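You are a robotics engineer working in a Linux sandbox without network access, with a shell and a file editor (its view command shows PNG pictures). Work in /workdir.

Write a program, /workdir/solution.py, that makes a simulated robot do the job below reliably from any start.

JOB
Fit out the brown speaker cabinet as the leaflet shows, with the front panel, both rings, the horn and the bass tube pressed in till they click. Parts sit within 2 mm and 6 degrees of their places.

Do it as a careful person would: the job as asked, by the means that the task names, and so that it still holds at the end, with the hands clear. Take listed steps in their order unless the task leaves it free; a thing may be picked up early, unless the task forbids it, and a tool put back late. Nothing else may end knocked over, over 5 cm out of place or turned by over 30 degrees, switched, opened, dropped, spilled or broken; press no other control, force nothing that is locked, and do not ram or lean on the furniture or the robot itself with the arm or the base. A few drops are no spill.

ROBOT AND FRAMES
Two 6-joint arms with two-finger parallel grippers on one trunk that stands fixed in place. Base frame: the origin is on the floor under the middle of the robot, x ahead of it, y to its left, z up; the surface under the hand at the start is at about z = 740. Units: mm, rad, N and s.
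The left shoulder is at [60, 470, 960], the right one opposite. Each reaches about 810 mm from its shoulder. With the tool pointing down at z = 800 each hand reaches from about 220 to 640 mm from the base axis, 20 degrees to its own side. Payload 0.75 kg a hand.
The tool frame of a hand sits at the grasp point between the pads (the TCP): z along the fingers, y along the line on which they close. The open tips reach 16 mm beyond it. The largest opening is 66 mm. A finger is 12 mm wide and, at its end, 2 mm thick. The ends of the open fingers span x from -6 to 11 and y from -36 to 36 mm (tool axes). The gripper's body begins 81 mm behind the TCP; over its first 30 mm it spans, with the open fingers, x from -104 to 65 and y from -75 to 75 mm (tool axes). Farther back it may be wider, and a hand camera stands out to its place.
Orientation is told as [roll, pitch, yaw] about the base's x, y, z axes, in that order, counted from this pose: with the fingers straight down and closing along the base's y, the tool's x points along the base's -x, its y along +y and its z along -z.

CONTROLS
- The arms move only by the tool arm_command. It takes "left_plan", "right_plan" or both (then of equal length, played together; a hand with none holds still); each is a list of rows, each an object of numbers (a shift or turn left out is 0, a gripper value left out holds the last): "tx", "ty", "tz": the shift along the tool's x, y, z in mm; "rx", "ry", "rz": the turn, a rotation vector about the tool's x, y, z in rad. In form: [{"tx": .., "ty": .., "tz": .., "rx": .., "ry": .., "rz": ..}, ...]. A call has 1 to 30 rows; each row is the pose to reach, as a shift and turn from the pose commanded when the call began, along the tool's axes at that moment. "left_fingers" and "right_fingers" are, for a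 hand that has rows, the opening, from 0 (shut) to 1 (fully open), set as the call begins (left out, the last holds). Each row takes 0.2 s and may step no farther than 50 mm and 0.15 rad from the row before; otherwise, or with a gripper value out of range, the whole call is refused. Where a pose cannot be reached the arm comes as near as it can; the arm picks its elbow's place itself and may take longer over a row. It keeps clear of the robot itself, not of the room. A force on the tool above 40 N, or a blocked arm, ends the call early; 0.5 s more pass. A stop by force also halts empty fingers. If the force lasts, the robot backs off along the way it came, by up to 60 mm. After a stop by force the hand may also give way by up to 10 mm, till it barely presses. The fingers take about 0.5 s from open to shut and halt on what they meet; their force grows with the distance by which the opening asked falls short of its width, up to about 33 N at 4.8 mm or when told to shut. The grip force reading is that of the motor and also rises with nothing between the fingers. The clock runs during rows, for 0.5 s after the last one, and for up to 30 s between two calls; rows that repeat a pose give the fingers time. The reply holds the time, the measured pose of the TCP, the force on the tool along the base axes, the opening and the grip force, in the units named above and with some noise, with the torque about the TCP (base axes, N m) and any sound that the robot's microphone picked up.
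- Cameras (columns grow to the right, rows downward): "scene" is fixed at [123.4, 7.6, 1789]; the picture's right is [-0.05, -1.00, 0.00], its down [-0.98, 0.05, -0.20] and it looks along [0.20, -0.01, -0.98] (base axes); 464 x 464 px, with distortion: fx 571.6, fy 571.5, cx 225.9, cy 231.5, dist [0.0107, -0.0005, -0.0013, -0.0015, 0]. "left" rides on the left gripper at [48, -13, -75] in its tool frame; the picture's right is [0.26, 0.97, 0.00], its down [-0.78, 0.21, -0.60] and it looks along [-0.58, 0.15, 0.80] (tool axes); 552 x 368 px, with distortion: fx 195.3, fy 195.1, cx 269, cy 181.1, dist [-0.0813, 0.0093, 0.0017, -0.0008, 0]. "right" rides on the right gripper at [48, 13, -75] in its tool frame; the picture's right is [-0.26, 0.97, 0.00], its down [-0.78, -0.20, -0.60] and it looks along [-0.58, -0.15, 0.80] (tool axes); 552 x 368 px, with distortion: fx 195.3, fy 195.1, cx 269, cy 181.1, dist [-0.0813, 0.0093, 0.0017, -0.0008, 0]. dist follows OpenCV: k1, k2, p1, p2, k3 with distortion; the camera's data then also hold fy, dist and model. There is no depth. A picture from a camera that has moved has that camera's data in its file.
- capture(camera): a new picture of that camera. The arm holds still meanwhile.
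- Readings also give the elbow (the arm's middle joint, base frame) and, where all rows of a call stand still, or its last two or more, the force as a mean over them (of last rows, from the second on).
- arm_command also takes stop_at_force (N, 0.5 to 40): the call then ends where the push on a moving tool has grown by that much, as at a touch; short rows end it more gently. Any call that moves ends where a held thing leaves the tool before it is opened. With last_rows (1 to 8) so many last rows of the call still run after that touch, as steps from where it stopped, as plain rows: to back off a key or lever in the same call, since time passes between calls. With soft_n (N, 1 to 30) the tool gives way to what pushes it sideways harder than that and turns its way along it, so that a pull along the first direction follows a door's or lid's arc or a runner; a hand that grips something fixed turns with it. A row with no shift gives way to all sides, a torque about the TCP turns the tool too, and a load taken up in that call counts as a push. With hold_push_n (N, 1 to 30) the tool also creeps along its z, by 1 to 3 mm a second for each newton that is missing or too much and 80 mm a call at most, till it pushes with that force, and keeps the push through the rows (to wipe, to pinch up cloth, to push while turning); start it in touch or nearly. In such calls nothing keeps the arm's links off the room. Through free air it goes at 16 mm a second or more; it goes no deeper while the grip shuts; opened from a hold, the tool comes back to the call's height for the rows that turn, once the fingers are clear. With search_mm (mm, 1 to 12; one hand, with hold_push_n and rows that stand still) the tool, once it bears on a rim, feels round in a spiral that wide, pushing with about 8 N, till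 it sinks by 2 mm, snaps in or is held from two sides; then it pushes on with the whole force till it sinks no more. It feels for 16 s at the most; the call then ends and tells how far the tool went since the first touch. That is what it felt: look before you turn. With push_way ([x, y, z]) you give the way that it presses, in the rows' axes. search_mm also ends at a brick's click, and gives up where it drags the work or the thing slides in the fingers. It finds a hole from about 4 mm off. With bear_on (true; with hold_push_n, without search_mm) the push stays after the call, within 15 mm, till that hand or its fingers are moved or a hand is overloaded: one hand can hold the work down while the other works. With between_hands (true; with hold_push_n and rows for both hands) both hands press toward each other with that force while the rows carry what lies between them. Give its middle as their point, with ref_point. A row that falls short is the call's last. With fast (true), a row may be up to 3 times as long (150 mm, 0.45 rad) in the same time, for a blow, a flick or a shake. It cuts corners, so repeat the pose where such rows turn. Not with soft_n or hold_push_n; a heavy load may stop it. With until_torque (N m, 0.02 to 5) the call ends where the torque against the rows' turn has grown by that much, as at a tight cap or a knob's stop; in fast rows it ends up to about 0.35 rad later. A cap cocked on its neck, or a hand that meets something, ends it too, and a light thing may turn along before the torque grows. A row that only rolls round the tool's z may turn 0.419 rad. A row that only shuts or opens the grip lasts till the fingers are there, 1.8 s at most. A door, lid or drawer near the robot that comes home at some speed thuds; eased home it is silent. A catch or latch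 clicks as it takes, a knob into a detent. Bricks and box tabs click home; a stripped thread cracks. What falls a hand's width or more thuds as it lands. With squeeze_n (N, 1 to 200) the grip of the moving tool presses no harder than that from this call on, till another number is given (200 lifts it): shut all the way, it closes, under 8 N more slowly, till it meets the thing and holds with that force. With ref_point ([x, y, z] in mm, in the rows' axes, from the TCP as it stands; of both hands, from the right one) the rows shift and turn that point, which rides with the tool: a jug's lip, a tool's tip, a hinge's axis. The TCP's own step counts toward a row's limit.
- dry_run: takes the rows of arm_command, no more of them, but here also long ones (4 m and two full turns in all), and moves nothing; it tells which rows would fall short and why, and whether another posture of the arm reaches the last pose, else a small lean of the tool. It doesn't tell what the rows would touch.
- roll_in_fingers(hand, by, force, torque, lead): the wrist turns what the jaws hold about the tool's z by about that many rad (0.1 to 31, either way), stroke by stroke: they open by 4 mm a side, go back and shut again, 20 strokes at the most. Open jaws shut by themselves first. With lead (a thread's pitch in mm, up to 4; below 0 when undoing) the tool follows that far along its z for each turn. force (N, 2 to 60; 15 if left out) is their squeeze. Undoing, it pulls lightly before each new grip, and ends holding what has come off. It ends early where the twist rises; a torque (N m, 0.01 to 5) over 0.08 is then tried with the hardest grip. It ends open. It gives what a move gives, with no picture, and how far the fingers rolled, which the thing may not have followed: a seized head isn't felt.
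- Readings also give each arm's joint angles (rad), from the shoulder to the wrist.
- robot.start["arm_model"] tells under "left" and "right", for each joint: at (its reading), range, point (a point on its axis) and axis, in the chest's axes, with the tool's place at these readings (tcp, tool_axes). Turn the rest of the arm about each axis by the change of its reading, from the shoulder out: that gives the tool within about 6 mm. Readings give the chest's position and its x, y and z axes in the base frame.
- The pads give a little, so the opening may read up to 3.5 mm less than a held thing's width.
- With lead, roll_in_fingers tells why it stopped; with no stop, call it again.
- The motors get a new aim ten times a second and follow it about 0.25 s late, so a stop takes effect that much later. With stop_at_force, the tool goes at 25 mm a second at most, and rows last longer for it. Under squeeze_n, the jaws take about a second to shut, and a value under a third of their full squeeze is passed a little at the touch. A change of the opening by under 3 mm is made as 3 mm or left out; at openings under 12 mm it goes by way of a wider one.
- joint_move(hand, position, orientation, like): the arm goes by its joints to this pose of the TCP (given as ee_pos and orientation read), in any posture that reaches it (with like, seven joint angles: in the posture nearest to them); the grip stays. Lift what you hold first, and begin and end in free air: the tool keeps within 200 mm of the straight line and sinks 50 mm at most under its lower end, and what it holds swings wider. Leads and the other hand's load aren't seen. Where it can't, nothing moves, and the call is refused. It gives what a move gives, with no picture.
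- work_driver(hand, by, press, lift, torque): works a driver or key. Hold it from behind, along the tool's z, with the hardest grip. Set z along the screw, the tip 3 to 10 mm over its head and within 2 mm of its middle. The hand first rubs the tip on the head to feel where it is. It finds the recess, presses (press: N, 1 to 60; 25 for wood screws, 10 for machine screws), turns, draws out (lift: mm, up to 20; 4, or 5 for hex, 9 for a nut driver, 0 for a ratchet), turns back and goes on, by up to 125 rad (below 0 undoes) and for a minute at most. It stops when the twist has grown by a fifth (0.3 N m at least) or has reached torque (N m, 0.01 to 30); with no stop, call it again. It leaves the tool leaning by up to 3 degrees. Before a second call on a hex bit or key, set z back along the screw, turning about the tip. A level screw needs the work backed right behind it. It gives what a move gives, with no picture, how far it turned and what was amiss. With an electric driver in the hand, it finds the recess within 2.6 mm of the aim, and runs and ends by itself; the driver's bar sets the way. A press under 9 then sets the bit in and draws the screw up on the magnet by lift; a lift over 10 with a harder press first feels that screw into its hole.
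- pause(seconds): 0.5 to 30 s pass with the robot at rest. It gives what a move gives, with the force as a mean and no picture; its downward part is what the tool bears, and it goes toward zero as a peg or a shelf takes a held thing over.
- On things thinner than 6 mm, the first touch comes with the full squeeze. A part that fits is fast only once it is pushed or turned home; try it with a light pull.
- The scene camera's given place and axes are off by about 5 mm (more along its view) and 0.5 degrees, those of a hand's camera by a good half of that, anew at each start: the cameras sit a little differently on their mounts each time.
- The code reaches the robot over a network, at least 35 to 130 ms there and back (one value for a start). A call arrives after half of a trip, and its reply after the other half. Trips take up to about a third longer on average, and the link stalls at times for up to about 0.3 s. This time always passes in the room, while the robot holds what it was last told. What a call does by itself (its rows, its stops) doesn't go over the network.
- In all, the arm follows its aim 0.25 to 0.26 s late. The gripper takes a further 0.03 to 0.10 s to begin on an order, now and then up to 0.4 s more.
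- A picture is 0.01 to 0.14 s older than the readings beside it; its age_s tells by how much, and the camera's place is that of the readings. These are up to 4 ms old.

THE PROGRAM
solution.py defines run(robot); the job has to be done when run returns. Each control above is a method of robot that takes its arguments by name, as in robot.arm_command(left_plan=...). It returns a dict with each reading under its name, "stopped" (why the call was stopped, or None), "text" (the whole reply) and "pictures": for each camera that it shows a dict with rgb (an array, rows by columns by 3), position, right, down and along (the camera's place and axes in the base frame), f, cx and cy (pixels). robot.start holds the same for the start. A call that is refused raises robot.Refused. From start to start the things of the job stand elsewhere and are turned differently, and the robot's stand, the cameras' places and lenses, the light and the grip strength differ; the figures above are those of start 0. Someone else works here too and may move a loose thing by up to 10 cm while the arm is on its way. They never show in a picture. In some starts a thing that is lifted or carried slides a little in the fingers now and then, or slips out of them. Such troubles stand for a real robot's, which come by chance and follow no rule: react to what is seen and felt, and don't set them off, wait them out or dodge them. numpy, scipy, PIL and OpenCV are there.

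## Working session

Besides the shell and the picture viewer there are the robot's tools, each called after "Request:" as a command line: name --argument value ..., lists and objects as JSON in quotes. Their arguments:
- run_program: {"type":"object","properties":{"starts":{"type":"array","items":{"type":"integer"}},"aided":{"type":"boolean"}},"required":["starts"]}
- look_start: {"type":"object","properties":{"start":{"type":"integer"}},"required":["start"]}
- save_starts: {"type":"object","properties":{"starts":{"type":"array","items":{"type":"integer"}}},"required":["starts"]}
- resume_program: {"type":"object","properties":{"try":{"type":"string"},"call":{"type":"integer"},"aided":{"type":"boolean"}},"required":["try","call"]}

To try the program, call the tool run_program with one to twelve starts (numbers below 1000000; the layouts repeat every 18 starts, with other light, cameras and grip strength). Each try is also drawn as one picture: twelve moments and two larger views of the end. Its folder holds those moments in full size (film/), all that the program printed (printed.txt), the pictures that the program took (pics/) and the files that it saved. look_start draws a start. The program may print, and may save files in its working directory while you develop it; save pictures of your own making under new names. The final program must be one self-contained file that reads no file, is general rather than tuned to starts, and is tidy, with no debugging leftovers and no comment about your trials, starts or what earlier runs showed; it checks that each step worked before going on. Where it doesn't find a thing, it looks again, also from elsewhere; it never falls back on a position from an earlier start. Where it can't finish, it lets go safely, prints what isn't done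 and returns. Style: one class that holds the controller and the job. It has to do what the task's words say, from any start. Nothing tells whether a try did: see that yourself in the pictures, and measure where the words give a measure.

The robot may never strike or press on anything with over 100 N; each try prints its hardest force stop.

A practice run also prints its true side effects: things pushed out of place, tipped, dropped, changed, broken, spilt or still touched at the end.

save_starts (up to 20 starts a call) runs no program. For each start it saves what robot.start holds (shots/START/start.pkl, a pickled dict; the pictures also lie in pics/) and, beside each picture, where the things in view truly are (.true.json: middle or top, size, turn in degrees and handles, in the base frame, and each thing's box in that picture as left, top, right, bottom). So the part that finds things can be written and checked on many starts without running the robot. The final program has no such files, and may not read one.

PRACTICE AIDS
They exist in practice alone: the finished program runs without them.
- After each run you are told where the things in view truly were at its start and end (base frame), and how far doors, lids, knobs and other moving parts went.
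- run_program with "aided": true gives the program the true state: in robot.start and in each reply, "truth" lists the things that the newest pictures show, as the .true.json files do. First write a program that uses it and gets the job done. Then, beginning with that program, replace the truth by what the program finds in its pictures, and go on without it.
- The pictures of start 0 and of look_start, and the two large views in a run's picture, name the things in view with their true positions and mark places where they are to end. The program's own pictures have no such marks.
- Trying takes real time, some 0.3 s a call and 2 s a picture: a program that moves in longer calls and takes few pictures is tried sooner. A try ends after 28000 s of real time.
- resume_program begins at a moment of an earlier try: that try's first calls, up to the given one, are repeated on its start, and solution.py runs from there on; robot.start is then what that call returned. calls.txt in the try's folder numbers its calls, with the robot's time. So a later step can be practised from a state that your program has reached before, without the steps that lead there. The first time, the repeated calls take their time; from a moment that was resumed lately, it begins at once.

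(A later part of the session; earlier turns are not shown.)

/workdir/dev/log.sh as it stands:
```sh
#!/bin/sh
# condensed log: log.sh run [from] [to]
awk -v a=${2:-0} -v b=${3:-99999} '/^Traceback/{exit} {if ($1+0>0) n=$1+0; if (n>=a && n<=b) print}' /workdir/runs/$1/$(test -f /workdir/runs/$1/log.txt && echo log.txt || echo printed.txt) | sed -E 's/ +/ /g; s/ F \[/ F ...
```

Request:
run_program --starts '[38,50,40,47]' --aided true

```text
start 38: the program ran to its end; ended at 2406 s after 852 calls; force stops 0; side effects: none; picture: runs/044_start38/film.png
truly, at the start (base frame, mm): brown speaker cabinet middle [401.0, -48.0, 771.0], turned -91.0 degrees; green crossover board middle [348.0, 176.0, 751.0], turned -110.0 degrees; foam block middle [361.0, 248.0, 758.0], turned 1.0 degrees; cabinet brace middle [459.0, 137.0, 768.0], turned -101.0 degrees; cabinet brace middle [506.0, 128.0, 768.0], turned -101.0 degrees; woofer middle [281.0, -343.0, 756.0], turned -43.0 degrees; woofer middle [500.0, -309.0, 756.0], turned 167.0 degrees; tweeter middle [333.0, -252.0, 752.0], turned -8.0 degrees; grey front panel middle [416.0, -151.0, 748.0], turned -82.0 degrees; silver trim ring middle [299.0, 86.0, 745.0], turned -78.0 degrees; silver trim ring middle [391.0, 53.0, 745.0], turned -92.0 degrees; red tweeter horn middle [465.0, 42.0, 747.0], turned 95.0 degrees; black bass tube middle [464.0, 276.0, 754.0], turned -49.0 degrees; brace stand middle [483.0, 132.0, 748.0], turned -101.0 degrees; black heat sink middle [375.0, 345.0, 758.0], turned -82.0 degrees; speaker leaflet middle [622.0, -64.0, 887.0], turned -93.0 degrees
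truly, at the end (base frame, mm): brown speaker cabinet middle [401.0, -48.0, 771.0], turned -91.0 degrees; green crossover board middle [348.0, 176.0, 751.0], turned -110.0 degrees; foam block middle [361.0, 248.0, 758.0], turned 1.0 degrees; cabinet brace middle [335.0, -47.0, 771.0], turned -91.0 degrees; cabinet brace middle [436.0, -49.0, 771.0], turned -91.0 degrees; woofer middle [281.0, -343.0, 756.0], turned -43.0 degrees; woofer middle [500.0, -309.0, 756.0], turned 167.0 degrees; tweeter middle [333.0, -252.0, 752.0], turned -8.0 degrees; grey front panel middle [416.0, -151.0, 748.0], turned -82.0 degrees; silver trim ring middle [299.0, 86.0, 745.0], turned -78.0 degrees; silver trim ring middle [391.0, 53.0, 745.0], turned -92.0 degrees; red tweeter horn middle [465.0, 42.0, 747.0], turned 95.0 degrees; speaker leaflet middle [622.0, -64.0, 887.0], turned -93.0 degrees; blue capacitor middle [305.0, 515.0, 756.0], turned -55.0 degrees; orange scrap tray middle [445.0, -400.0, 751.0], turned -90.0 degrees; blue capacitor middle [305.0, 460.0, 756.0], turned -140.0 degrees
Trying again: the brace has slipped out of the fingers.
Trying again: the brace can't be found.
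Trying again: the brace can't be found.
Trying again: the brace can't be found.
Trying again: the brace can't be found.
Trying again: the brace can't be found.
Trying again: the brace can't be found.
Trying again: the brace can't be found.
 852  2406s pictures 242 real 2116 cpu 313 MB 277

start 50: the program ran to its end; ended at 1068 s after 743 calls; force stops 0; side effects: none; picture: runs/044_start50/film.png
truly, at the start (base frame, mm): brown speaker cabinet middle [409.0, -88.0, 771.0], turned -93.0 degrees; green crossover board middle [287.0, 138.0, 751.0], turned 98.0 degrees; foam block middle [390.0, 233.0, 758.0], turned -94.0 degrees; cabinet brace middle [379.0, 131.0, 768.0], turned -109.0 degrees; cabinet brace middle [424.0, 115.0, 768.0], turned -109.0 degrees; woofer middle [305.0, -369.0, 756.0], turned 167.0 degrees; woofer middle [450.0, -343.0, 756.0], turned 180.0 degrees; tweeter middle [531.0, -300.0, 752.0], turned -58.0 degrees; grey front panel middle [408.0, -183.0, 748.0], turned -90.0 degrees; silver trim ring middle [289.0, 33.0, 745.0], turned -87.0 degrees; silver trim ring middle [384.0, 11.0, 745.0], turned -58.0 degrees; red tweeter horn middle [492.0, 2.0, 747.0], turned -77.0 degrees; black bass tube middle [529.0, 216.0, 754.0], turned 9.0 degrees; brace stand middle [401.0, 123.0, 748.0], turned -109.0 degrees; black heat sink middle [375.0, 295.0, 758.0], turned -82.0 degrees; speaker leaflet middle [636.0, -109.0, 887.0], turned -90.0 degrees
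truly, at the end (base frame, mm): brown speaker cabinet middle [349.0, -63.0, 771.0], turned -93.0 degrees; woofer middle [312.0, -61.0, 804.0], turned -158.0 degrees; grey front panel middle [349.0, -63.0, 804.0], turned -93.0 degrees; silver trim ring middle [312.0, -61.0, 817.0], turned -125.0 degrees; silver trim ring middle [414.0, -66.0, 817.0], turned 38.0 degrees; red tweeter horn middle [363.0, -64.0, 819.0], turned -34.0 degrees; black bass tube middle [263.0, -58.0, 798.0], turned -100.0 degrees; black keypad middle [418.0, -645.0, 783.0], turned -90.0 degrees; red front cover middle [445.0, -645.0, 780.0], turned -90.0 degrees; small phone screen middle [467.0, -645.0, 782.0], turned -90.0 degrees; phone holder middle [445.0, -645.0, 762.0], turned -90.0 degrees; corroded phone board middle [456.0, -540.0, 755.0], turned -90.0 degrees; blue board rest middle [455.0, -540.0, 746.0], turned -90.0 degrees; orange scrap tray middle [445.0, -450.0, 751.0], turned -90.0 degrees; grey parts rest middle [430.0, -750.0, 746.0], turned -90.0 degrees; phone leaflet middle [631.0, -645.0, 887.0], turned -90.0 degrees
Trying again: the right camera's views of the cabinet don't agree.
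Trying again: the left camera's views of the cabinet don't agree.
Trying again: the woofer has slipped out of the fingers.
Trying again: the tube catches on its way in.
 743  1068s pictures 131 real 1223 cpu 136 MB 463

start 40: the program ran to its end; ended at 580 s after 344 calls; force stops 0; side effects: sp brace1 is still touched; picture: runs/044_start40/film.png
truly, at the start (base frame, mm): brown speaker cabinet middle [408.0, -143.0, 771.0], turned -93.0 degrees; green crossover board middle [298.0, 31.0, 751.0], turned -49.0 degrees; foam block middle [535.0, 155.0, 758.0], turned -144.0 degrees; cabinet brace middle [477.0, 61.0, 768.0], turned -99.0 degrees; cabinet brace middle [524.0, 53.0, 768.0], turned -99.0 degrees; woofer middle [293.0, -350.0, 756.0], turned 70.0 degrees; woofer middle [519.0, -353.0, 756.0], turned -142.0 degrees; tweeter middle [326.0, -419.0, 752.0], turned 106.0 degrees; grey front panel middle [429.0, -266.0, 748.0], turned -88.0 degrees; silver trim ring middle [322.0, -45.0, 745.0], turned -94.0 degrees; silver trim ring middle [421.0, -33.0, 745.0], turned 65.0 degrees; red tweeter horn middle [518.0, -40.0, 747.0], turned 96.0 degrees; black bass tube middle [395.0, 80.0, 754.0], turned -109.0 degrees; brace stand middle [500.0, 57.0, 748.0], turned -99.0 degrees; black heat sink middle [375.0, 245.0, 758.0], turned -82.0 degrees; red fuse middle [310.0, 295.0, 756.0], turned -90.0 degrees
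truly, at the end (base frame, mm): brown speaker cabinet middle [409.0, -138.0, 771.0], turned -94.0 degrees; green crossover board middle [298.0, 31.0, 751.0], turned -49.0 degrees; foam block middle [535.0, 155.0, 758.0], turned -144.0 degrees; cabinet brace middle [343.0, -133.0, 771.0], turned -94.0 degrees; cabinet brace middle [345.0, -133.0, 818.0], turned 87.0 degrees; woofer middle [293.0, -350.0, 756.0], turned 70.0 degrees; woofer middle [519.0, -353.0, 756.0], turned -142.0 degrees; tweeter middle [326.0, -419.0, 752.0], turned 106.0 degrees; grey front panel middle [429.0, -266.0, 748.0], turned -88.0 degrees; silver trim ring middle [322.0, -45.0, 745.0], turned -94.0 degrees; silver trim ring middle [421.0, -33.0, 745.0], turned 65.0 degrees; red tweeter horn middle [518.0, -40.0, 747.0], turned 96.0 degrees; black bass tube middle [395.0, 80.0, 754.0], turned -109.0 degrees; brace stand middle [497.0, 56.0, 748.0], turned -99.0 degrees; mixer chassis middle [375.0, 580.0, 764.0], turned -90.0 degrees; speaker leaflet middle [631.0, -120.0, 887.0], turned -90.0 degrees
Trying again: the brace has slipped out of the fingers.
Trying again: the brace catches on its way in.
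Trying again: the brace catches on its way in.
Trying again: the brace catches on its way in.
Trying again: the brace catches on its way in.
Trying again: the brace catches on its way in.
Trying again: the brace catches on its way in.
Trying again: the brace catches on its way in.
 344   580s pictures 66 real 685 cpu 113 MB 291

start 47: the program ran to its end; ended at 702 s after 417 calls; force stops 0; side effects: none; picture: runs/044_start47/film.png
truly, at the start (base frame, mm): brown speaker cabinet middle [438.0, -215.0, 771.0], turned -92.0 degrees; green crossover board middle [360.0, 26.0, 751.0], turned 94.0 degrees; foam block middle [395.0, 125.0, 758.0], turned -8.0 degrees; cabinet brace middle [451.0, 40.0, 768.0], turned -81.0 degrees; cabinet brace middle [499.0, 47.0, 768.0], turned -81.0 degrees; woofer middle [363.0, -466.0, 756.0], turned 146.0 degrees; woofer middle [539.0, -434.0, 756.0], turned 66.0 degrees; tweeter middle [655.0, -427.0, 752.0], turned 79.0 degrees; grey front panel middle [497.0, -343.0, 748.0], turned -91.0 degrees; silver trim ring middle [343.0, -113.0, 745.0], turned -94.0 degrees; silver trim ring middle [440.0, -117.0, 745.0], turned 105.0 degrees; red tweeter horn middle [556.0, -127.0, 747.0], turned 59.0 degrees; black bass tube middle [539.0, 163.0, 754.0], turned -177.0 degrees; black heat sink middle [425.0, 195.0, 758.0], turned -82.0 degrees; brace stand middle [475.0, 44.0, 748.0], turned -81.0 degrees; red fuse middle [360.0, 245.0, 756.0], turned -90.0 degrees
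truly, at the end (base frame, mm): brown speaker cabinet middle [438.0, -214.0, 771.0], turned -92.0 degrees; green crossover board middle [423.0, -213.0, 769.0], turned -92.0 degrees; foam block middle [510.0, -217.0, 766.0], turned 87.0 degrees; cabinet brace middle [372.0, -211.0, 771.0], turned 88.0 degrees; cabinet brace middle [474.0, -216.0, 771.0], turned -92.0 degrees; woofer middle [363.0, -466.0, 756.0], turned 146.0 degrees; woofer middle [539.0, -434.0, 756.0], turned 66.0 degrees; tweeter middle [655.0, -427.0, 752.0], turned 79.0 degrees; grey front panel middle [438.0, -214.0, 804.0], turned -92.0 degrees; silver trim ring middle [343.0, -113.0, 745.0], turned -94.0 degrees; silver trim ring middle [440.0, -117.0, 745.0], turned 105.0 degrees; red tweeter horn middle [556.0, -127.0, 747.0], turned 59.0 degrees; black bass tube middle [539.0, 163.0, 754.0], turned -177.0 degrees; speaker leaflet middle [674.0, -79.0, 887.0], turned -90.0 degrees; brace stand middle [474.0, 44.0, 748.0], turned -82.0 degrees; orange scrap tray middle [495.0, -550.0, 751.0], turned -90.0 degrees
Trying again: the left camera's views of the cabinet don't agree.
Trying again: the brace has slid in the fingers.
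Trying again: the right arm has no free way.
Trying again: the right arm has no free way.
Trying again: the right arm has no free way.
Trying again: the right arm has no free way.
Trying again: the right arm has no free way.
Trying again: the right arm has no free way.
 417   702s pictures 76 real 794 cpu 113 MB 284
```

```bash
cd /workdir; sh dev/log.sh 044_start38 60 230 | grep -v "seek" | head -36; echo; sh dev/log.sh 044_start40 60 130 | head -24
```

```text
70 lower left -1.1 calls 3 miss [0.8 -0.5 1.1][0 -0.3 -0.1] F[-2.3 0.8 1.2]
71 shut w5.1 32.9
73 load q75/77 [0 0 0.1][-0.1 0.1 0.1] w5.1 T[457 139 787] y-101 t1 z[764, 811]
75 load SLID q61/66/58/63/51/40/61/43 [0 -0.4 -1.6][-0.1 0.4 0.4] w5.1 T[335 -46 854] y-92 t1 z[831, 878]
80 load q69/68 [0 0 0][0.1 0 0] w5.1 T[335 -46 834] y-91 t0 z[810, 857]
83 lined up 7 [0.2 0 2.3][0.2 -0.1 0.3] F[1.2 -2.9 1]
107 lower left 1.2 calls 24 miss [-0.4 0.5 -1.2][0.1 0 0] F[-0.4 2.9 6.4]
110 seated q79/77/96 [0.2 2 3.1][-0.2 -0.8 0] T[335 -48 771] y-91 t0 z[748, 795]
110 push
123 lower left -0.3 calls 3 miss [0.1 -1 0.3][-0.2 0.3 -0.2] F[0.5 -0.2 0]
126 press False [-0.9 0 -0.5][0.2 0.2 0.3] [0.9 1.2 12.4]z810.2 [0.7 0.4 17.7]z810.1 [-1.4 -1.4 2.6]z810.4
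129 seated q77/81/80 [-0.1 -0.7 0.1][0.3 0.3 0.4] T[335 -48 771] y-91 t0 z[748, 795]
129 STATE 1 brace
129 plan brace 4.8 left w6 tilt 24 drop 0 seat (0s)
135 sight brace q0.73 n131 [-2.6 1.6 0.5][-0.2 0 -0.1] T[504 129 768] y-101 t0 z[745, 792]
137 sight brace q0.72 n153 [0.1 1.9 0.9][0.4 0 0.2] T[504 129 768] y-101 t0 z[745, 792]
145 lower left 0.3 calls 4 miss [0.4 -0.4 -0.3][0 0.1 -0.1] F[0.1 -0.3 1.4]
146 shut w4.8 33.0
148 load SLID q70/82 [-2.2 -0.1 2.8][0 -0.8 0.3] w4.8 T[500 130 789] y-101 t0 z[766, 813]
150 load q67/68/62/67/48/29/38/37 [0.1 0 0.1][0.1 0 0.1] w4.8 T[433 -48 852] y-91 t1 z[828, 876]
155 load q69/69 [0.1 0 0][0.1 0.1 0.1] w4.8 T[434 -50 836] y-91 t0 z[813, 860]
159 lined up 8 [0.3 -0.6 1.4][0 -0.1 0.1] F[2.8 -2 1.2]
[163] stopped in row 1 (left hand): the held thing left the tool; the commanded pose is now the measured one stopped in row 1 (left hand): the held thing left the tool; t
Trying again: the brace has slipped out of the fingers.
163 STATE again
227 plan brace 33.8 right w6 tilt 12 drop 0 seat (0s)

62 seek panel 6 [429.6 -268.7 1.3]
62 seek rack 6 [502.5 53.7 170.7]
62 seek foam 6 [538.6 152 125.8]
62 seek board 6 [300.2 29 40.8]
62 seek woofer 6 [292.7 -351.9 -27.8]
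62 seek woofer 6 [519.3 -356.8 10.8]
62 seek ring 6 [324.3 -46.8 -7.6]
62 seek ring 6 [423.1 -36.1 -8.2]
62 seek horn 6 [520.7 -43.1 -26.8]
62 seek tweeter 6 [325.7 -421.4 -30.5]
62 seek tube 6 [419.3 71.3 160.5]
62 edge 244.74068659609952
62 STATE 0 brace
62 plan brace 13.2 left w58 tilt 18 drop 0 relay [388.7 12] (3s)
62 plan brace 6 right w6 tilt 29 drop 0 seat (1s)
69 sight brace q0.72 n144 [0.6 0.5 -1][0.2 -0.1 0.1] T[477 61 768] y-99 t0 z[745, 792]
77 lower left 0.5 calls 3 miss [1.3 0.2 -0.5][-0.3 0.1 0] F[-2.5 -2.9 1.1]
78 shut w4.7 33.1
80 load SLID q73/82 [0.4 -0.3 -0.5][0.2 0.3 0.1] w4.7 T[473 57 780] y-99 t1 z[756, 804]
83 load SLID q40/86 [2.9 0.4 3.5][-0.4 -0.3 0.2] w4.7 T[345 -139 860] y-92 t2 z[835, 884]
86 load q80/81 [0 0 0.1][0 -0.1 0] w4.7 T[341 -141 834] y-93 t0 z[810, 858]
89 lined up 5 [-0.6 -0.6 -0.3][-0.2 0.2 -0.1] F[-0.9 0.1 1.1]
[99] stopped in row 1 (right hand): the held thing left the tool; the commanded pose is now the measured one stopped in row 1 (right hand): the held thing left the tool; 
Trying again: the brace has slipped out of the fingers.
```

```bash
cd /workdir; sh dev/log.sh 044_start47 0 900 | grep -v " load q\|seek\|lined\|STATE" | head -60
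```

```text
22 calibrated right [440.5 -217.6 740] [613.4 -81.2 740]
Trying again: the left camera's views of the cabinet don't agree.
71 calibrated left [440.9 -218.6 740] [613.4 -81.2 740]
77 edge 294.93424894579215
77 plan brace 4.5 right w6 tilt 24 drop 0 seat (0s)
77 plan brace 8.6 left w6 tilt 12 drop 0 relay [318.9 -44] (1s)
83 sight brace q0.94 n46 [2 0.7 0][0 0 -0.2] T[451 40 768] y-81 t0 z[745, 792]
89 lower left -4.3 calls 2 miss [0.7 0.9 4.3][0.1 -0.3 0.1] F[-4.7 -5.3 0.7]
90 shut w5.3 31.7
92 load SLID q60/83 [1 0.9 -0.4][-1.3 0.4 -0.4] w5.3 T[450 39 785] y-82 t1 z[761, 809]
Trying again: the brace has slid in the fingers.
93 plan brace 3.7 right w6 tilt 24 drop 0 seat (0s)
97 sight cabinet q0.80 n594 [-0.4 1.2 0.1][0.2 -0.1 -0.3] T[438 -215 771] y-92 t0 z[740, 802]
119 lower left 0.2 calls 13 miss [-0.1 -0.3 -0.2][0.1 -0.1 -0.3] F[0.3 -0.8 2]
122 seated q82/91 [0.2 0.4 0][-0.1 0.1 0.2] T[372 -212 771] y88 t0 z[748, 795]
122 plan brace 8.6 left w6 tilt 12 drop 0 relay [334.9 -36] (1s)
128 sight brace q0.78 n128 [-1.9 -0.3 -0.1][-0.3 0.1 -0.1] T[498 47 768] y-82 t0 z[745, 792]
139 lower left -1.7 calls 4 miss [0.5 -1.3 1.7][-0.1 -0.3 -0.3] F[-3.1 2.5 0.8]
140 shut w4.9 31.9
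142 load SLID q67/82 [-0.7 -0.5 0.8][1.2 -0.7 0.4] w4.9 T[498 49 789] y-82 t1 z[765, 812]
155 lower left 5.5 calls 5 miss [-3.4 6.2 -5.5][1.1 0.2 0.2] F[0.3 -0.8 8.4]
158 sight brace q0.90 n148 [3.6 -5.7 0.4][0.1 0.3 0.9] T[336 -37 763] y-59 t0 z[740, 787]
158 plan brace 1.9 right w6 tilt 0 drop 0 seat (0s)
164 sight brace q0.92 n150 [1.1 1.6 0][-0.2 -0.3 -0.6] T[336 -37 763] y-59 t0 z[740, 787]
166 sight brace q0.86 n171 [0.1 0 1.4][0.1 0.3 -0.1] T[336 -37 763] y-59 t0 z[740, 787]
173 lower left 0.2 calls 4 miss [0.5 0.4 -0.2][-0.1 -0.2 0.1] F[0.4 -0.9 1.3]
174 shut w4.9 31.7
176 load SLID q70/87 [-0.2 0.6 0][-0.4 -0.1 0.2] w4.9 T[336 -37 790] y-60 t0 z[766, 813]
207 lower left 0.4 calls 12 miss [0.6 0.6 -0.4][-0.1 -0.2 0.2] F[-0.7 -2.4 4]
210 seated q77/81/99 [-0.1 0.6 2.1][0.1 0 -0.3] T[473 -216 771] y-92 t0 z[748, 795]
210 push
222 lower left 0.1 calls 3 miss [-0.1 -0.4 -0.1][-0.4 -0.1 -0.1] F[1.1 0.5 1.1]
225 press False [0.5 0.1 -0.2][0.1 -0.2 0.1] [2 -0.2 13.1]z811.5 [2.3 1.4 18.3]z811.4 [-1.2 -0.5 3.3]z811.7
228 seated q72/92 [0.1 -0.2 0.1][0 0.1 -0.1] T[473 -216 771] y-92 t0 z[748, 795]
228 plan foam 15.4 left w48 tilt 6 drop 0 relay [342.9 -44] (2s)
234 sight foam q0.70 n135 [-3.3 -1.7 -0.6][-0.3 0.3 0.6] T[395 125 758] y-8 t0 z[740, 776]
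234 sight stand q0.91 n100 [-5 -1.9 3][0.1 -0.3 0.5] T[474 44 748] y-82 t0 z[740, 756]
244 lower left 0.1 calls 4 miss [-0.7 -0.6 -0.1][0 0.1 0] F[-1.1 0.8 1.5]
245 shut w42.9 7.0
258 lower left 0 calls 5 miss [-0.1 0.5 0][0.7 0.3 -0.1] F[1.6 -0.8 6]
261 sight foam q0.71 n136 [-1.6 0.3 0.3][-0.5 0.3 0.9] T[339 -39 758] y1 t0 z[740, 776]
261 plan foam 9.1 right w38 tilt 0 drop 4 seat (2s)
268 sight foam q0.87 n113 [1.2 2.3 -0.2][0.6 -0.4 -0.2] T[339 -39 758] y1 t0 z[740, 776]
277 lower left -0.5 calls 3 miss [0.8 0.4 0.5][0 0 0.4] F[-0.1 -1.6 1.1]
278 shut w32.7 4.1
280 load SLID q70/79 [1.2 -0.1 -0.8][0.4 0 0.3] w29.6 T[337 -42 780] y1 t1 z[762, 798]
283 load SLID q63/73 [0.6 0.5 0.2][0.1 4.8 -0.2] w29.6 T[506 -216 850] y88 t1 z[831, 868]
296 load SLID q66/82 [-0.1 0.1 -1.2][-0.2 -4.3 -0.2] w29.6 T[510 -218 779] y88 t4 z[759, 799]
300 lower left -0.3 calls 0 miss [0.1 -0.2 0.3][0.2 -0.2 0.2] F[-3.3 -2.1 1.3]
303 seated q70/78/85 [-1.1 0.5 0][-0.1 0 -0.5] T[509 -217 766] y87 t0 z[748, 784]
303 push
317 lower left 0.3 calls 5 miss [-1.2 -0.5 -0.3][-0.1 0.5 0.2] F[-0.4 0 2.9]
326 seated q76/69/66 [-0.1 -0.3 -0.4][0.1 -0.4 -0.1] T[510 -218 766] y88 t0 z[748, 784]
326 plan board 2.4 right w23 tilt 0 drop 0 seat (1s)
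330 sight stand q0.71 n203 [3.7 2 0][-0.2 0.1 -0.6] T[474 44 748] y-82 t0 z[740, 756]
338 lower left 0.4 calls 3 miss [1.2 1.7 -0.4][0.3 -0.2 0.1] F[-0.5 -1 0.8]
340 shut w21.3 32.1
342 load SLID q67/73 [0 0.3 -0.3][0.5 -2.6 0.1] w21.3 T[359 27 774] y94 t0 z[763, 785]
363 lower left 0.2 calls 2 miss [0.5 0.4 -0.2][-0.1 -0.1 -0.1] F[0 -1.6 1.3]
366 seated q75/73/74 [-0.1 0.3 0][-0.5 -0.2 1.3] T[423 -214 769] y-91 t0 z[758, 780]
```

```bash
cd /workdir; sh dev/log.sh 044_start47 366 900 | grep -v "seek\|STATE" | head -24; cd dev; python3 aims.py 044_start47 82 90 | cut -c1-150;  python3 aims.py 044_start47 144 156 | cut -c1-150
```

```text
366 seated q75/73/74 [-0.1 0.3 0][-0.5 -0.2 1.3] T[423 -214 769] y-91 t0 z[758, 780]
366 plan panel 1.9 right w59 tilt 0 drop 3 seat (0s)
380 lower left -1 calls 4 miss [0.5 1.2 1][0.1 0.4 0] F[-0.6 -0.9 0.4]
381 shut w58.1 32.4
383 load q88/90 [-0.3 0.2 0.2][0.1 0 0.2] w58.1 T[498 -345 771] y-90 t0 z[762, 780]
385 load q88/89 [-0.3 0.2 0.2][0.2 0.1 0.2] w58.1 T[439 -166 839] y-92 t0 z[830, 848]
390 load q95 [-0.3 0.2 0.2][0.1 0 0.2] w58.1 T[437 -215 820] y-92 t0 z[812, 829]
393 lined up 7 [0.1 0.6 0.8][0.3 -0.1 0.3] F[0 -0.5 0.4]
395 lower left -0.5 calls 2 miss [0.5 0.1 0.5][0.1 0.2 0.1] F[-0.7 -0.5 1.6]
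398 seated q89/92 [-0.4 -0.1 1.5][-0.1 -0.1 0.1] T[438 -214 805] y-92 t0 z[797, 813]
398 push
410 lower left 1.4 calls 5 miss [0.5 -0.6 -1.4][0.1 0.1 0.1] F[-4.2 -1.4 12.8]
[413] heard: snap
414 press True [-0.5 -0.3 -0.8][0 0.1 0] [1.3 0.1 12.8]z829.8 [-1.4 -1.3 17.1]z829.6 [0.3 -0.4 22]z828.7 [-1.9 -0.1 3.7]z828.9
417 seated q90/92 [-0.2 0.3 0.2][0 -0.1 -0.1] T[438 -214 804] y-92 t0 z[796, 812]
417 plan tweeter 6.9 right w32 tilt 12 drop 7 seat (1s)
Trying again: the right arm has no free way.
417 plan tweeter 6.9 right w32 tilt 12 drop 7 seat (1s)
Trying again: the right arm has no free way.
417 plan tweeter 6.9 right w32 tilt 12 drop 7 seat (1s)
Trying again: the right arm has no free way.
417 plan tweeter 6.9 right w32 tilt 12 drop 7 seat (1s)
Trying again: the right arm has no free way.
417 plan tweeter 6.9 right w32 tilt 12 drop 7 seat (1s)
82 r r1 F daim   0  -0   0   0  -0   0 | dj   0   0  -1   1  -7  -4 | lead   2  -4 -30   7  11  -5 | [0.8 1.4 0.5] [-2.2, -2.8, 0.4]
84 r r5  daim -12  47  37  17 -83 -33 | dj  -3  41  29  19 -75 -34 | lead  -7   1 -22   5   2  -5 | [  2.6   1.9 -31.9] [-0.3, 0.5, 0.8]
86 r r1  daim   0   0  12   0 -20  -6 | dj  -0   5   2   4 -14  -7 | lead  -6  -4 -11   2  -4  -3 | [ 0.9  1.  -3.2] [0.9, 0.4, 1.1]
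87 r r1  daim  -1   0   6  -0  -6  -4 | dj  -1   9  12   0 -15  -1 | lead  -7 -14 -17   1   4  -6 | [-0.1 -1.7 -9.4] [3.4, 2.9, -0.5]
88 r r1  daim  10  15  10  -0 -20  -7 | dj   1   4  15   0 -26 -11 | lead   3  -2 -23   1  10  -2 | [ 0.9  0.2 -6.4] [-1.6, -2.0, 0.3]
89 r r1  daim   0   8  -0   6 -14  -5 | dj   0  13   1   3  -8  -2 | lead   3  -8 -24   4   4  -4 | [-0.8 -0.4 -8.2] [-4.7, -5.3, 0.7]
90 r r1 F daim  -0  -0   0   0  -0  -0 | dj  -0   1  -3  -0   3   0 | lead   3  -9 -20   5   1  -4 | [0.1 0.1 0.5] [-2.2, -3.3, 1.8]
[0.59 0.46 1.58 0.02 1.11 0.63]
145 l r5  daim   0  47 -19  -2 -53   5 | dj   2  53 -10  -7 -49   7 | lead   4 -11 -21   0   2   6 | [  2.4  -5.  -24.6] [-2.3, 5.5, 0.9]
146 l r1  daim  -0   4   0  -2  24   3 | dj  -0   4  -4   2  24   1 | lead   4 -11 -16  -4   1   9 | [-2.   3.4 -2. ] [-2.0, 5.1, -0.5]
147 l r1  daim -11   5  -0  -0  -6  -0 | dj  -3   7  -4  -0   5   0 | lead  -4 -13 -13  -4 -10   9 | [ 1.1  1.4 -3.1] [-3.2, 4.9, 1.2]
148 l r1  daim  12   7  -0  -0  -5   0 | dj   0   7  -1  -1  -8   9 | lead   7 -14 -12  -2  -7  -1 | [ 0.4 -0.5 -3.6] [-2.5, 5.8, 1.4]
149 l r1  daim   1   7  -0   0  -6 -11 | dj   5   7  -4  -4  -5  -1 | lead   4 -14  -8   1  -8 -11 | [-1.5 -1.8 -3. ] [-1.5, 3.9, 1.3]
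150 l r1  daim -12   6   0  14  -1 -11 | dj  -2   6  -0  12  -3 -19 | lead  -7 -15  -8   3  -6  -3 | [-1.1 -0.2 -3.3] [-2.6, 4.0, -0.6]
151 l r1  daim  -3   0  14   1 -23  -0 | dj  -5   2  -0   2 -18  -2 | lead  -5 -17   6   1 -11  -1 | [ 3.6 -1.7 -0.1] [-1.8, 0.5, 1.1]
152 l r1  daim  -1   0   5  -0  -9   0 | dj  -0   0  -0   0  -3  -0 | lead  -6 -17  11   1 -17  -1 | [ 0.4 -0.5  0. ] [-0.5, -1.2, 0.8]
153 l r1  daim  -0   0   7   0 -10  -0 | dj  -0  -0  11   0 -23   0 | lead  -6 -17   7   1  -4  -1 | [ 0.6 -1.  -2.1] [-0.6, -1.7, 7.3]
154 l r1  daim  -0  -0   1  -0  -2   0 | dj  -0  -0   1  -0  -2  -0 | lead  -6 -16   7   1  -3  -1 | [ 0.2 -0.3  0. ] [0.3, -1.5, 5.6]
155 l r1  daim  -0   3   7  -0 -10  -0 | dj  -0  -1   4   0  -7  -0 | lead  -6 -12  11   1  -7  -1 | [ 0.2 -0.1 -0.2] [0.3, -0.8, 8.4]
156 l r1 F daim   0  -0  -0  -0   0   0 | dj   0  -1   0  -1   0   0 | lead  -6 -12  10   1  -7  -1 | [0.  0.  0.2] [0.1, 1.3, -0.1]
[0.59 0.46 1.58 0.02 1.11 0.63]
```

```bash
cd /workdir; sh dev/log.sh 044_start50 300 900 | grep -v " load q\|sight\|STATE\|shut" | cut -c1-150| head -70
```

```text
316 lined up 23 [-0.6 -1.1 -0.4][-0.1 0.3 0] F[0 0.9 0.4]
318 lower left -0.1 calls 2 miss [0.4 0.8 0.1][0.4 0.1 -0.1] F[-2.7 -2.7 2.1]
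321 seated q46/89/89 [0.5 2.3 0.9][-0.2 0 0.1] T[348 -61 805] y-92 t0 z[797, 813]
321 push
335 lower left 1.6 calls 6 miss [-0.3 -1.3 -1.6][-0.3 0.4 0.1] F[-1.1 -1 9.7]
[338] heard: snap
339 press True [-0.5 -0.1 -0.6][0.4 -0.2 0] [1.1 2.8 13.8]z827.8 [2.3 3.2 17.3]z827.7 [3.3 4.6 23.5]z827.3 [0 0 0.5]z827.3
342 seated q90/91 [0.6 2.7 -0.1][-0.2 -0.1 0.2] T[348 -61 804] y-92 t0 z[796, 812]
342 plan tweeter 5.9 right w32 tilt 6 drop 7 seat (1s)
357 lower left -0.2 calls 4 miss [0.9 -0.8 0.2][0.1 -0.2 0.1] F[-0.6 0.1 1.8]
363 load SLID q59/69 [2.1 -0.2 0.2][0.4 2.8 0] w30.4 T[362 -64 854] y177 t1 z[842, 867]
371 lined up 7 [-0.2 0.4 -0.1][-0.1 0 0.3] F[0.5 0.7 0.8]
375 lower left 1.9 calls 4 miss [-0.2 -0.2 -1.9][0 0.4 0.2] F[-0.8 -2.2 8.1]
378 seated q89/66/77 [0 -0.1 1.8][0.5 -5.4 0] T[363 -61 812] y177 t0 z[800, 823]
378 push
389 lower left 0.1 calls 3 miss [0.9 -0.9 -0.1][-0.2 0.2 0] F[0.4 0.1 1.3]
392 press False [-1.9 -2.9 -3.9][-0.5 0.4 -0.1] [0.1 -0.7 6.2]z834.5 [1.7 1.3 15.7]z834.4 [0.7 0.2 -0.1]z834.5
395 seated q79/66/70/74 [0.2 0 0.2][0 0 0] T[363 -61 812] y177 t0 z[800, 823]
395 plan woofer 5.5 right w52 tilt 0 drop 8 seat (1s)
395 plan woofer 5.3 right w52 tilt 0 drop 8 seat (1s)
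407 lower left -0.2 calls 3 miss [1.5 0.5 0.2][0.3 -0.3 0] F[-2.1 -0.8 1.5]
446 lined up 33 [0.4 0.2 0.1][0 0.1 -0.1] F[-0.6 -0.3 0.6]
447 lower left -0.7 calls 1 miss [1.1 0.4 0.7][0.2 0 -0.2] F[0.3 -1.2 1.8]
450 seated q88/82/83 [-0.2 -0.7 0.4][0 0 0] T[311 -60 804] y-157 t0 z[788, 819]
450 plan woofer 5.6 right w52 tilt 0 drop 8 seat (1s)
463 lower left 0.5 calls 3 miss [-0.2 0.1 -0.5][0.2 0 0] F[0.8 -0.3 2.6]
[465] stopped in row 5 (right hand): the held thing left the tool; the commanded pose is now the measured one stopped in row 5 (right hand): the held 
Trying again: the woofer has slipped out of the fingers.
471 seek woofer 2 [315 -368.6 1.7]
471 plan woofer 5.6 right w52 tilt 0 drop 8 seat (1s)
486 lower left -0.4 calls 6 miss [0 -0.3 0.4][0.1 0.3 0.1] F[-1.4 0.9 1.4]
510 lined up 17 [0.5 0.5 1.6][0.2 0.1 0.1] F[-1.2 -2 0.9]
510 lower left -0.1 calls 0 miss [0.5 0.5 0.1][0.2 0.1 0.1] F[-1.2 -2 0.9]
513 seated q80/81/86 [-0.1 -0.7 0.4][-0.1 -0.1 0] T[413 -64 804] y-173 t0 z[788, 819]
513 plan horn 6.3 left w39 tilt 18 drop 0 seat (0s)
530 lower left -0.4 calls 4 miss [0.6 0 0.4][-0.1 0.2 -0.1] F[-1.6 1.9 1]
533 load SLID q67/74 [0.4 0.3 0][0.7 -0.4 -0.2] w37.6 T[491 4 768] y-77 t0 z[761, 775]
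545 lined up 8 [-0.1 0 0.4][-0.1 0 0.1] F[-0.8 0.6 1.1]
550 lower left 1.1 calls 5 miss [-1.3 2.1 -1.1][0.4 0.3 -0.2] F[-0.7 1.8 7.3]
[553] heard: snap
554 press True [-0.5 0.6 -1.4][0.2 0 0.1] [-1.6 4.1 10.2]z831.5 [-0.8 1.1 16.6]z830.9 [-1.9 4.2 20.2]z830 [0.7 -0.5 0.1]z830.3
557 seated q83/90/90 [0.1 0.2 0.1][-0.1 0 0] T[363 -63 819] y-34 t0 z[812, 826]
557 plan ring 2.4 right w59 tilt 0 drop 0 seat (1s)
557 plan ring 2.7 left w59 tilt 6 drop 0 seat (1s)
573 lower left -0.1 calls 3 miss [0 -1.1 0.1][-0.7 -0.4 0] F[-0.4 0.9 0.2]
576 load SLID q53/65/65/64/65/45/32/50 [0.8 -0.2 -1.4][0.7 1.4 0] w56.9 T[288 33 769] y-87 t0 z[764, 775]
586 lined up 7 [0.5 -0.1 -0.5][0 0.2 0.2] F[-1.1 0 2]
591 lower left 1.7 calls 5 miss [-0.6 -0.2 -1.7][0.1 0.2 -0.1] F[-2.2 -1.9 9.1]
[594] heard: snap
595 press True [-0.4 -0.2 -1.1][0 0.4 -0.2] [1.1 1.1 9.2]z828.8 [0.5 0.1 16.2]z828.7 [1.6 2.2 20.6]z827.9 [0.5 0.6 -0.7]z827.8
598 seated q76/59/82 [0.1 -0.1 0][-0.1 -1 0] T[312 -60 817] y-124 t0 z[812, 822]
598 plan ring 3.4 right w59 tilt 0 drop 0 seat (1s)
613 lower left -1.8 calls 4 miss [0.9 1 1.8][-0.1 0.2 0.1] F[1.4 1.2 4.4]
627 lined up 7 [0 -0.5 0.3][0.2 0.3 0.1] F[0.2 0 0.8]
632 lower left 1.6 calls 5 miss [-0.4 -0.4 -1.6][-0.1 0.1 -0.2] F[-2.3 -1.7 8.9]
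[635] heard: snap
636 press True [-0.6 -0.4 -0.9][0 0.3 0] [-0.3 -0.7 11.5]z828.1 [1 1.8 17.3]z828.1 [2.2 2.5 22.1]z827.2 [-2.4 -3.4 -5.4]z827.3
639 seated q68/62/62/88 [0 0.2 0.9][-0.2 0.7 0.2] T[414 -66 817] y38 t0 z[812, 822]
639 plan tube 16.5 left w32 tilt 66 drop 0 relay [288.8 25.4] (3s)
655 lower left -1.1 calls 3 miss [0.9 -0.1 1.1][-0.1 0.2 0.1] F[-4.3 2.9 1.1]
658 load SLID q64/75 [0.7 0.5 0.1][-0.2 -0.5 0.3] w30.9 T[530 216 778] y8 t84 z[761, 796]
661 load SLID q59/65/55/61/31/42/30/31 [-0.7 0.1 1.4][-0.1 -1.3 0.3] w30.9 T[282 20 808] y-16 t0 z[785, 830]
668 lower left 1.9 calls 4 miss [-1.4 3.4 -1.9][0.9 0.1 0] F[-2.9 1.7 10.6]
671 plan tube 3.2 right w32 tilt 0 drop 7 seat (0s)
686 lower left 0.3 calls 3 miss [0 0.8 -0.3][0.3 0.1 -0.1] F[0.3 0.1 0.6]
697 lined up 5 [0.2 0.7 -0.4][0.3 -0.2 0] F[-0.9 -0.6 0.9]
701 lower left 28.5 calls 4 miss [-1.8 -1.5 -28.5][-0.4 0.4 0.2] F[-1.1 -2.8 16.9]
Trying again: the tube catches on its way in.
702 plan tube 2.3 right w32 tilt 0 drop 7 seat (0s)
712 lined up 7 [-0.2 -0.4 0.4][0.2 0.1 0] F[0.1 -0.3 2]
```

```bash
cd /workdir; wc -l src/*; cat dev/harness.py; cat dev/cfg.py; cat dev/build.sh
```

```text
  336 src/10_geometry.py
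   36 src/15_hand.py
  165 src/20_things.py
   67 src/25_grasps.py
  287 src/30_vision.py
   88 src/35_calibration.py
  196 src/40_motion.py
  213 src/50_sight.py
  104 src/60_plan.py
  198 src/70_handling.py
   75 src/80_job.py
 1765 total
"""Development wrapper: logs, saves state for resume, saves annotated views."""
import os,sys,pickle,time,traceback,json
from dbg import *
import job
CFG=json.load(open('/workdir/tmp/cfg.json'))
KEY={'brown speaker cabinet':'cabinet','green crossover board':'board','foam block':'foam','cabinet brace':'brace','woofer':'woofer','tweeter':'tweeter','grey front panel':'panel','silver trim ring':'ring','red tweeter horn':'horn','black bass tube':'tube','brace stand':'stand'}
def f1(v): return '['+' '.join('%.1f'%x for x in v)+']'
def st(v): return f1(v[:3])+f1(np.array(v[3:])/DEGREE)
class Dev(SpeakerFitter):
    base=0; npic=0; depth=0
    def n(s): return s.base+len(s.robot.calls)
    def say(s,*a): print(f"{s.n():4d} {s.reply['clock']:5.0f}s",*a,flush=True)
    def save(s,tag):
        d={k:v for k,v in vars(s).items() if k not in('robot','base')}; d['reply']={k:v for k,v in d['reply'].items() if k!='pictures'}
        pickle.dump(d,open(f'state_{s.n()}.pkl','wb')); s.say('STATE',tag,'real %.0f cpu %.0f'%(time.time()-T0,time.process_time()))
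    def snapshot(s,arm):
        r=s.robot.capture(camera=arm.hand); v=make_view(r['pictures'][arm.hand],np.eye(4)); v.n=s.n(); s.truth=v.truth=r.get('truth'); s.npic+=1
        np.save(f'v{v.n}.npy',r['pictures'][arm.hand]['rgb']); return v
    def look(s,arm):
        v=super().look(arm)
        pickle.dump(dict(hand=arm.hand,camera=v.camera,lens=v.lens,dist=v.distortion,tool=s.tool(arm),opening=arm.opening,joints=arm.joints,
            things=[(t.name,t.pose) for t in s.things],load=arm.load and arm.load.name,seated=getattr(s,'done',0),truth=v.truth),open(f'v{v.n}.pkl','wb')); return v
    def tru(s,view,item):
        if not getattr(view,'truth',None) or item.pose is None: return ''
        T=view.truth['things'] if isinstance(view.truth,dict) else view.truth
        c=[t for t in T if KEY.get(t['name'])==item.name]
        if not c: return ''
        t=min(c,key=lambda t:norm(np.subtract(t['centre'],item.pose[:3,3]))); return f"T{f1(t['centre'])} y{t['yaw']} t{t['tilt']} z{t['foot_top_z']}"
    def sight(s,view,item,slack):
        b=item.pose; ok=super().sight(view,item,slack); f=LAST[0]
        if not ok or norm((item.pose-b)[:3,3])>(4 if s.depth else 1.2): s.say('  sight',item.name,'' if ok else 'FAIL',f and 'q%.2f n%d'%(f.quality,f.count),st(step_between(b,item.pose)),s.tru(view,item))
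        return ok
    def review(s,*a):
        s.depth+=1
        try: super().review(*a)
        finally: s.depth-=1
    def sight_load(s,arm,view):
        b=arm.taken; t=s.tool(arm); ALL.clear()
        try: super().sight_load(arm,view)
        finally: s.say('  load','SLID' if arm.taken is not b else '',qs(),st(step_between(b,arm.grip)),'w%.1f'%arm.opening,s.tru(view,arm.load))
    def seek(s,item,views,*a):
        ok=super().seek(item,views,*a); s.say('  seek',item.name,len(views),ok and f1([*item.pose[:2,3],heading(item.pose@inv(item.rest))/DEGREE])); return ok
    def calibrate(s,arm):
        r=super().calibrate(arm); s.say('calibrated',arm.hand,f1(s.cabinet.pose[:3,3]),f1(s.leaflet.pose[:3,3])); return r
    def plan(s,part,seat):
        t=time.process_time(); p=super().plan(part,seat)
        s.say('plan',part.name,'%.1f'%p.cost,*([p.take.arm.hand,'w%.0f'%p.take.grasp.width,'tilt %.0f'%(np.arccos(-(p.put.pose@p.put.grasp.tool)[2,2].clip(-1,1))/DEGREE),'drop',p.put.drop,'seat' if p.rest is None else 'relay '+f1(p.spot[:2,3])] if p.cost<np.inf else []),'(%.0fs)'%(time.process_time()-t)); return p
    def lower(s,arm,goal,point,free=False):
        n=s.n(); r=super().lower(arm,goal,point,free)
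        if not free or r>1: s.say('  lower left %.1f'%r,'calls',s.n()-n,'miss',st(s.miss(arm,goal,point)),'F',f1(s.reply[arm.hand+'_ft_force']))
        return r
    def line_up(s,arm,seat,h):
        n=s.n(); super().line_up(arm,seat,h); s.say('  lined up',s.n()-n,st(s.miss(arm,*s.over(arm,seat,h))),'F',f1(s.reply[arm.hand+'_ft_force']))
    def press(s,arm,point,most):
        b=s.tool(arm)@frame(point); n=len(s.robot.calls); c=s.clicks; super().press(arm,point,most); r=s.clicks>c
        s.say('  press',r,st(step_between(b,s.tool(arm)@frame(point))),' '.join(f1(c[2][arm.hand+'_ft_force'])+'z%.1f'%c[2][arm.hand+'_ee_pos'][2] for c in s.robot.calls[n:])); return r
    def set_fingers(s,arm,opening,*a):
        super().set_fingers(arm,opening,*a)
        if not opening: s.say('  shut w%.1f'%arm.opening,s.reply[arm.hand+'_gripper_force'])
    def sight_seated(s,arm,part,seat):
        o=None; ALL.clear()
        try: o=super().sight_seated(arm,part,seat); return o
        finally: s.say('  seated',qs(),o is not None and st(o),s.tru(s,part))
    def push(s,*a): s.say('  push'); return super().push(*a)
    def carry_once(s,*a):
        if getattr(s,'again',0)==s.done+1 and not any(x.load for x in s.arms): s.save('again')
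        s.again=s.done+1; return super().carry_once(*a)
    def work(s):
        if not hasattr(s,'done'): s.survey(); s.done=0; s.say('edge',s.edge)
        while s.done<min(len(STEPS),CFG.get('until',99)):
            s.save(f'{s.done} {STEPS[s.done][0]}'); s.fit_part(*STEPS[s.done]); s.done+=1
        s.save('end')
        for arm in sorted(s.arms,key=lambda a:a.parked): s.withdraw(arm)
LAST=[None,None]; _find=job.find
ALL=[]
def qs(): return 'q'+'/'.join('%.0f'%(100*f.quality) if f else '-' for f in ALL)
def find_(*a,**k): LAST[:]=_find(*a,**k),LAST[0]; ALL.append(LAST[0]); return LAST[0]
job.find=find_
def run(robot):
    out=sys.stdout; sys.stdout=open('log.txt','w',buffering=1)
    try: run_(robot)
    finally:
        sys.stdout=out; L=open('log.txt').read().split('\n'); print('\n'.join([l[:110] for l in L if l.startswith(('Trying','GAVE'))][:8]+L[-2:]))
def run_(robot):
    global T0; T0=time.time(); spy=Spy(robot)
    if isinstance(CFG.get('state'),dict): CFG['state']=CFG['state'].get(os.getcwd().split('start')[-1].split('_')[0])
    if CFG.get('state'):
        d=Dev.__new__(Dev); vars(d).update(pickle.load(open(CFG['state'],'rb'))); d.robot=spy; d.base=int(CFG['state'].split('_')[-1][:-4])
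    else: d=Dev(spy)
    for t in d.things:
        if t is not d.cabinet: t.form=FORMS[t.name]
        if not hasattr(t,'lost'): t.lost=False; t.tries=0
        if not hasattr(t,'rests'):
            t.rests=RESTS.get(t.name,[frame()]); t.falls=[]
    for a in d.arms:
        a.doubts=getattr(a,'doubts',0)
        if not hasattr(a,'ways'): a.ways=np.zeros(6); a.sag[0]=0; a.friction_doubt=[np.diag(z)**2 for z in zip(JOINT_SAG,JOINT_PLAY/3)]
    spy.base=d.base
    try: d.work()
    except Trouble as e: print("GAVE UP",e)
    except Exception: print(traceback.format_exc()[-700:])
    pickle.dump(spy.calls,open('calls.pkl','wb')); d.say('pictures',d.npic,'real %.0f cpu %.0f'%(time.time()-T0,time.process_time()),'MB',__import__('resource').getrusage(0).ru_maxrss//1000)
if CFG.get('exp'): exec(open(CFG['exp']).read())
"""cfg.py until [run:call ...] [exp.py]"""
import sys,json
c={'until':int(sys.argv[1]),'state':{a.split(':')[0].split('start')[1]:'/workdir/runs/%s/state_%s.pkl'%tuple(a.split(':')) for a in sys.argv[2:] if ':' in a}}
for a in sys.argv[2:]:
    if a.endswith('.py'): c['exp']='/workdir/'+a
json.dump(c,open('/workdir/tmp/cfg.json','w'))
#!/bin/sh
cd /workdir; cat src/[0-9]*.py > dev/job.py
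```

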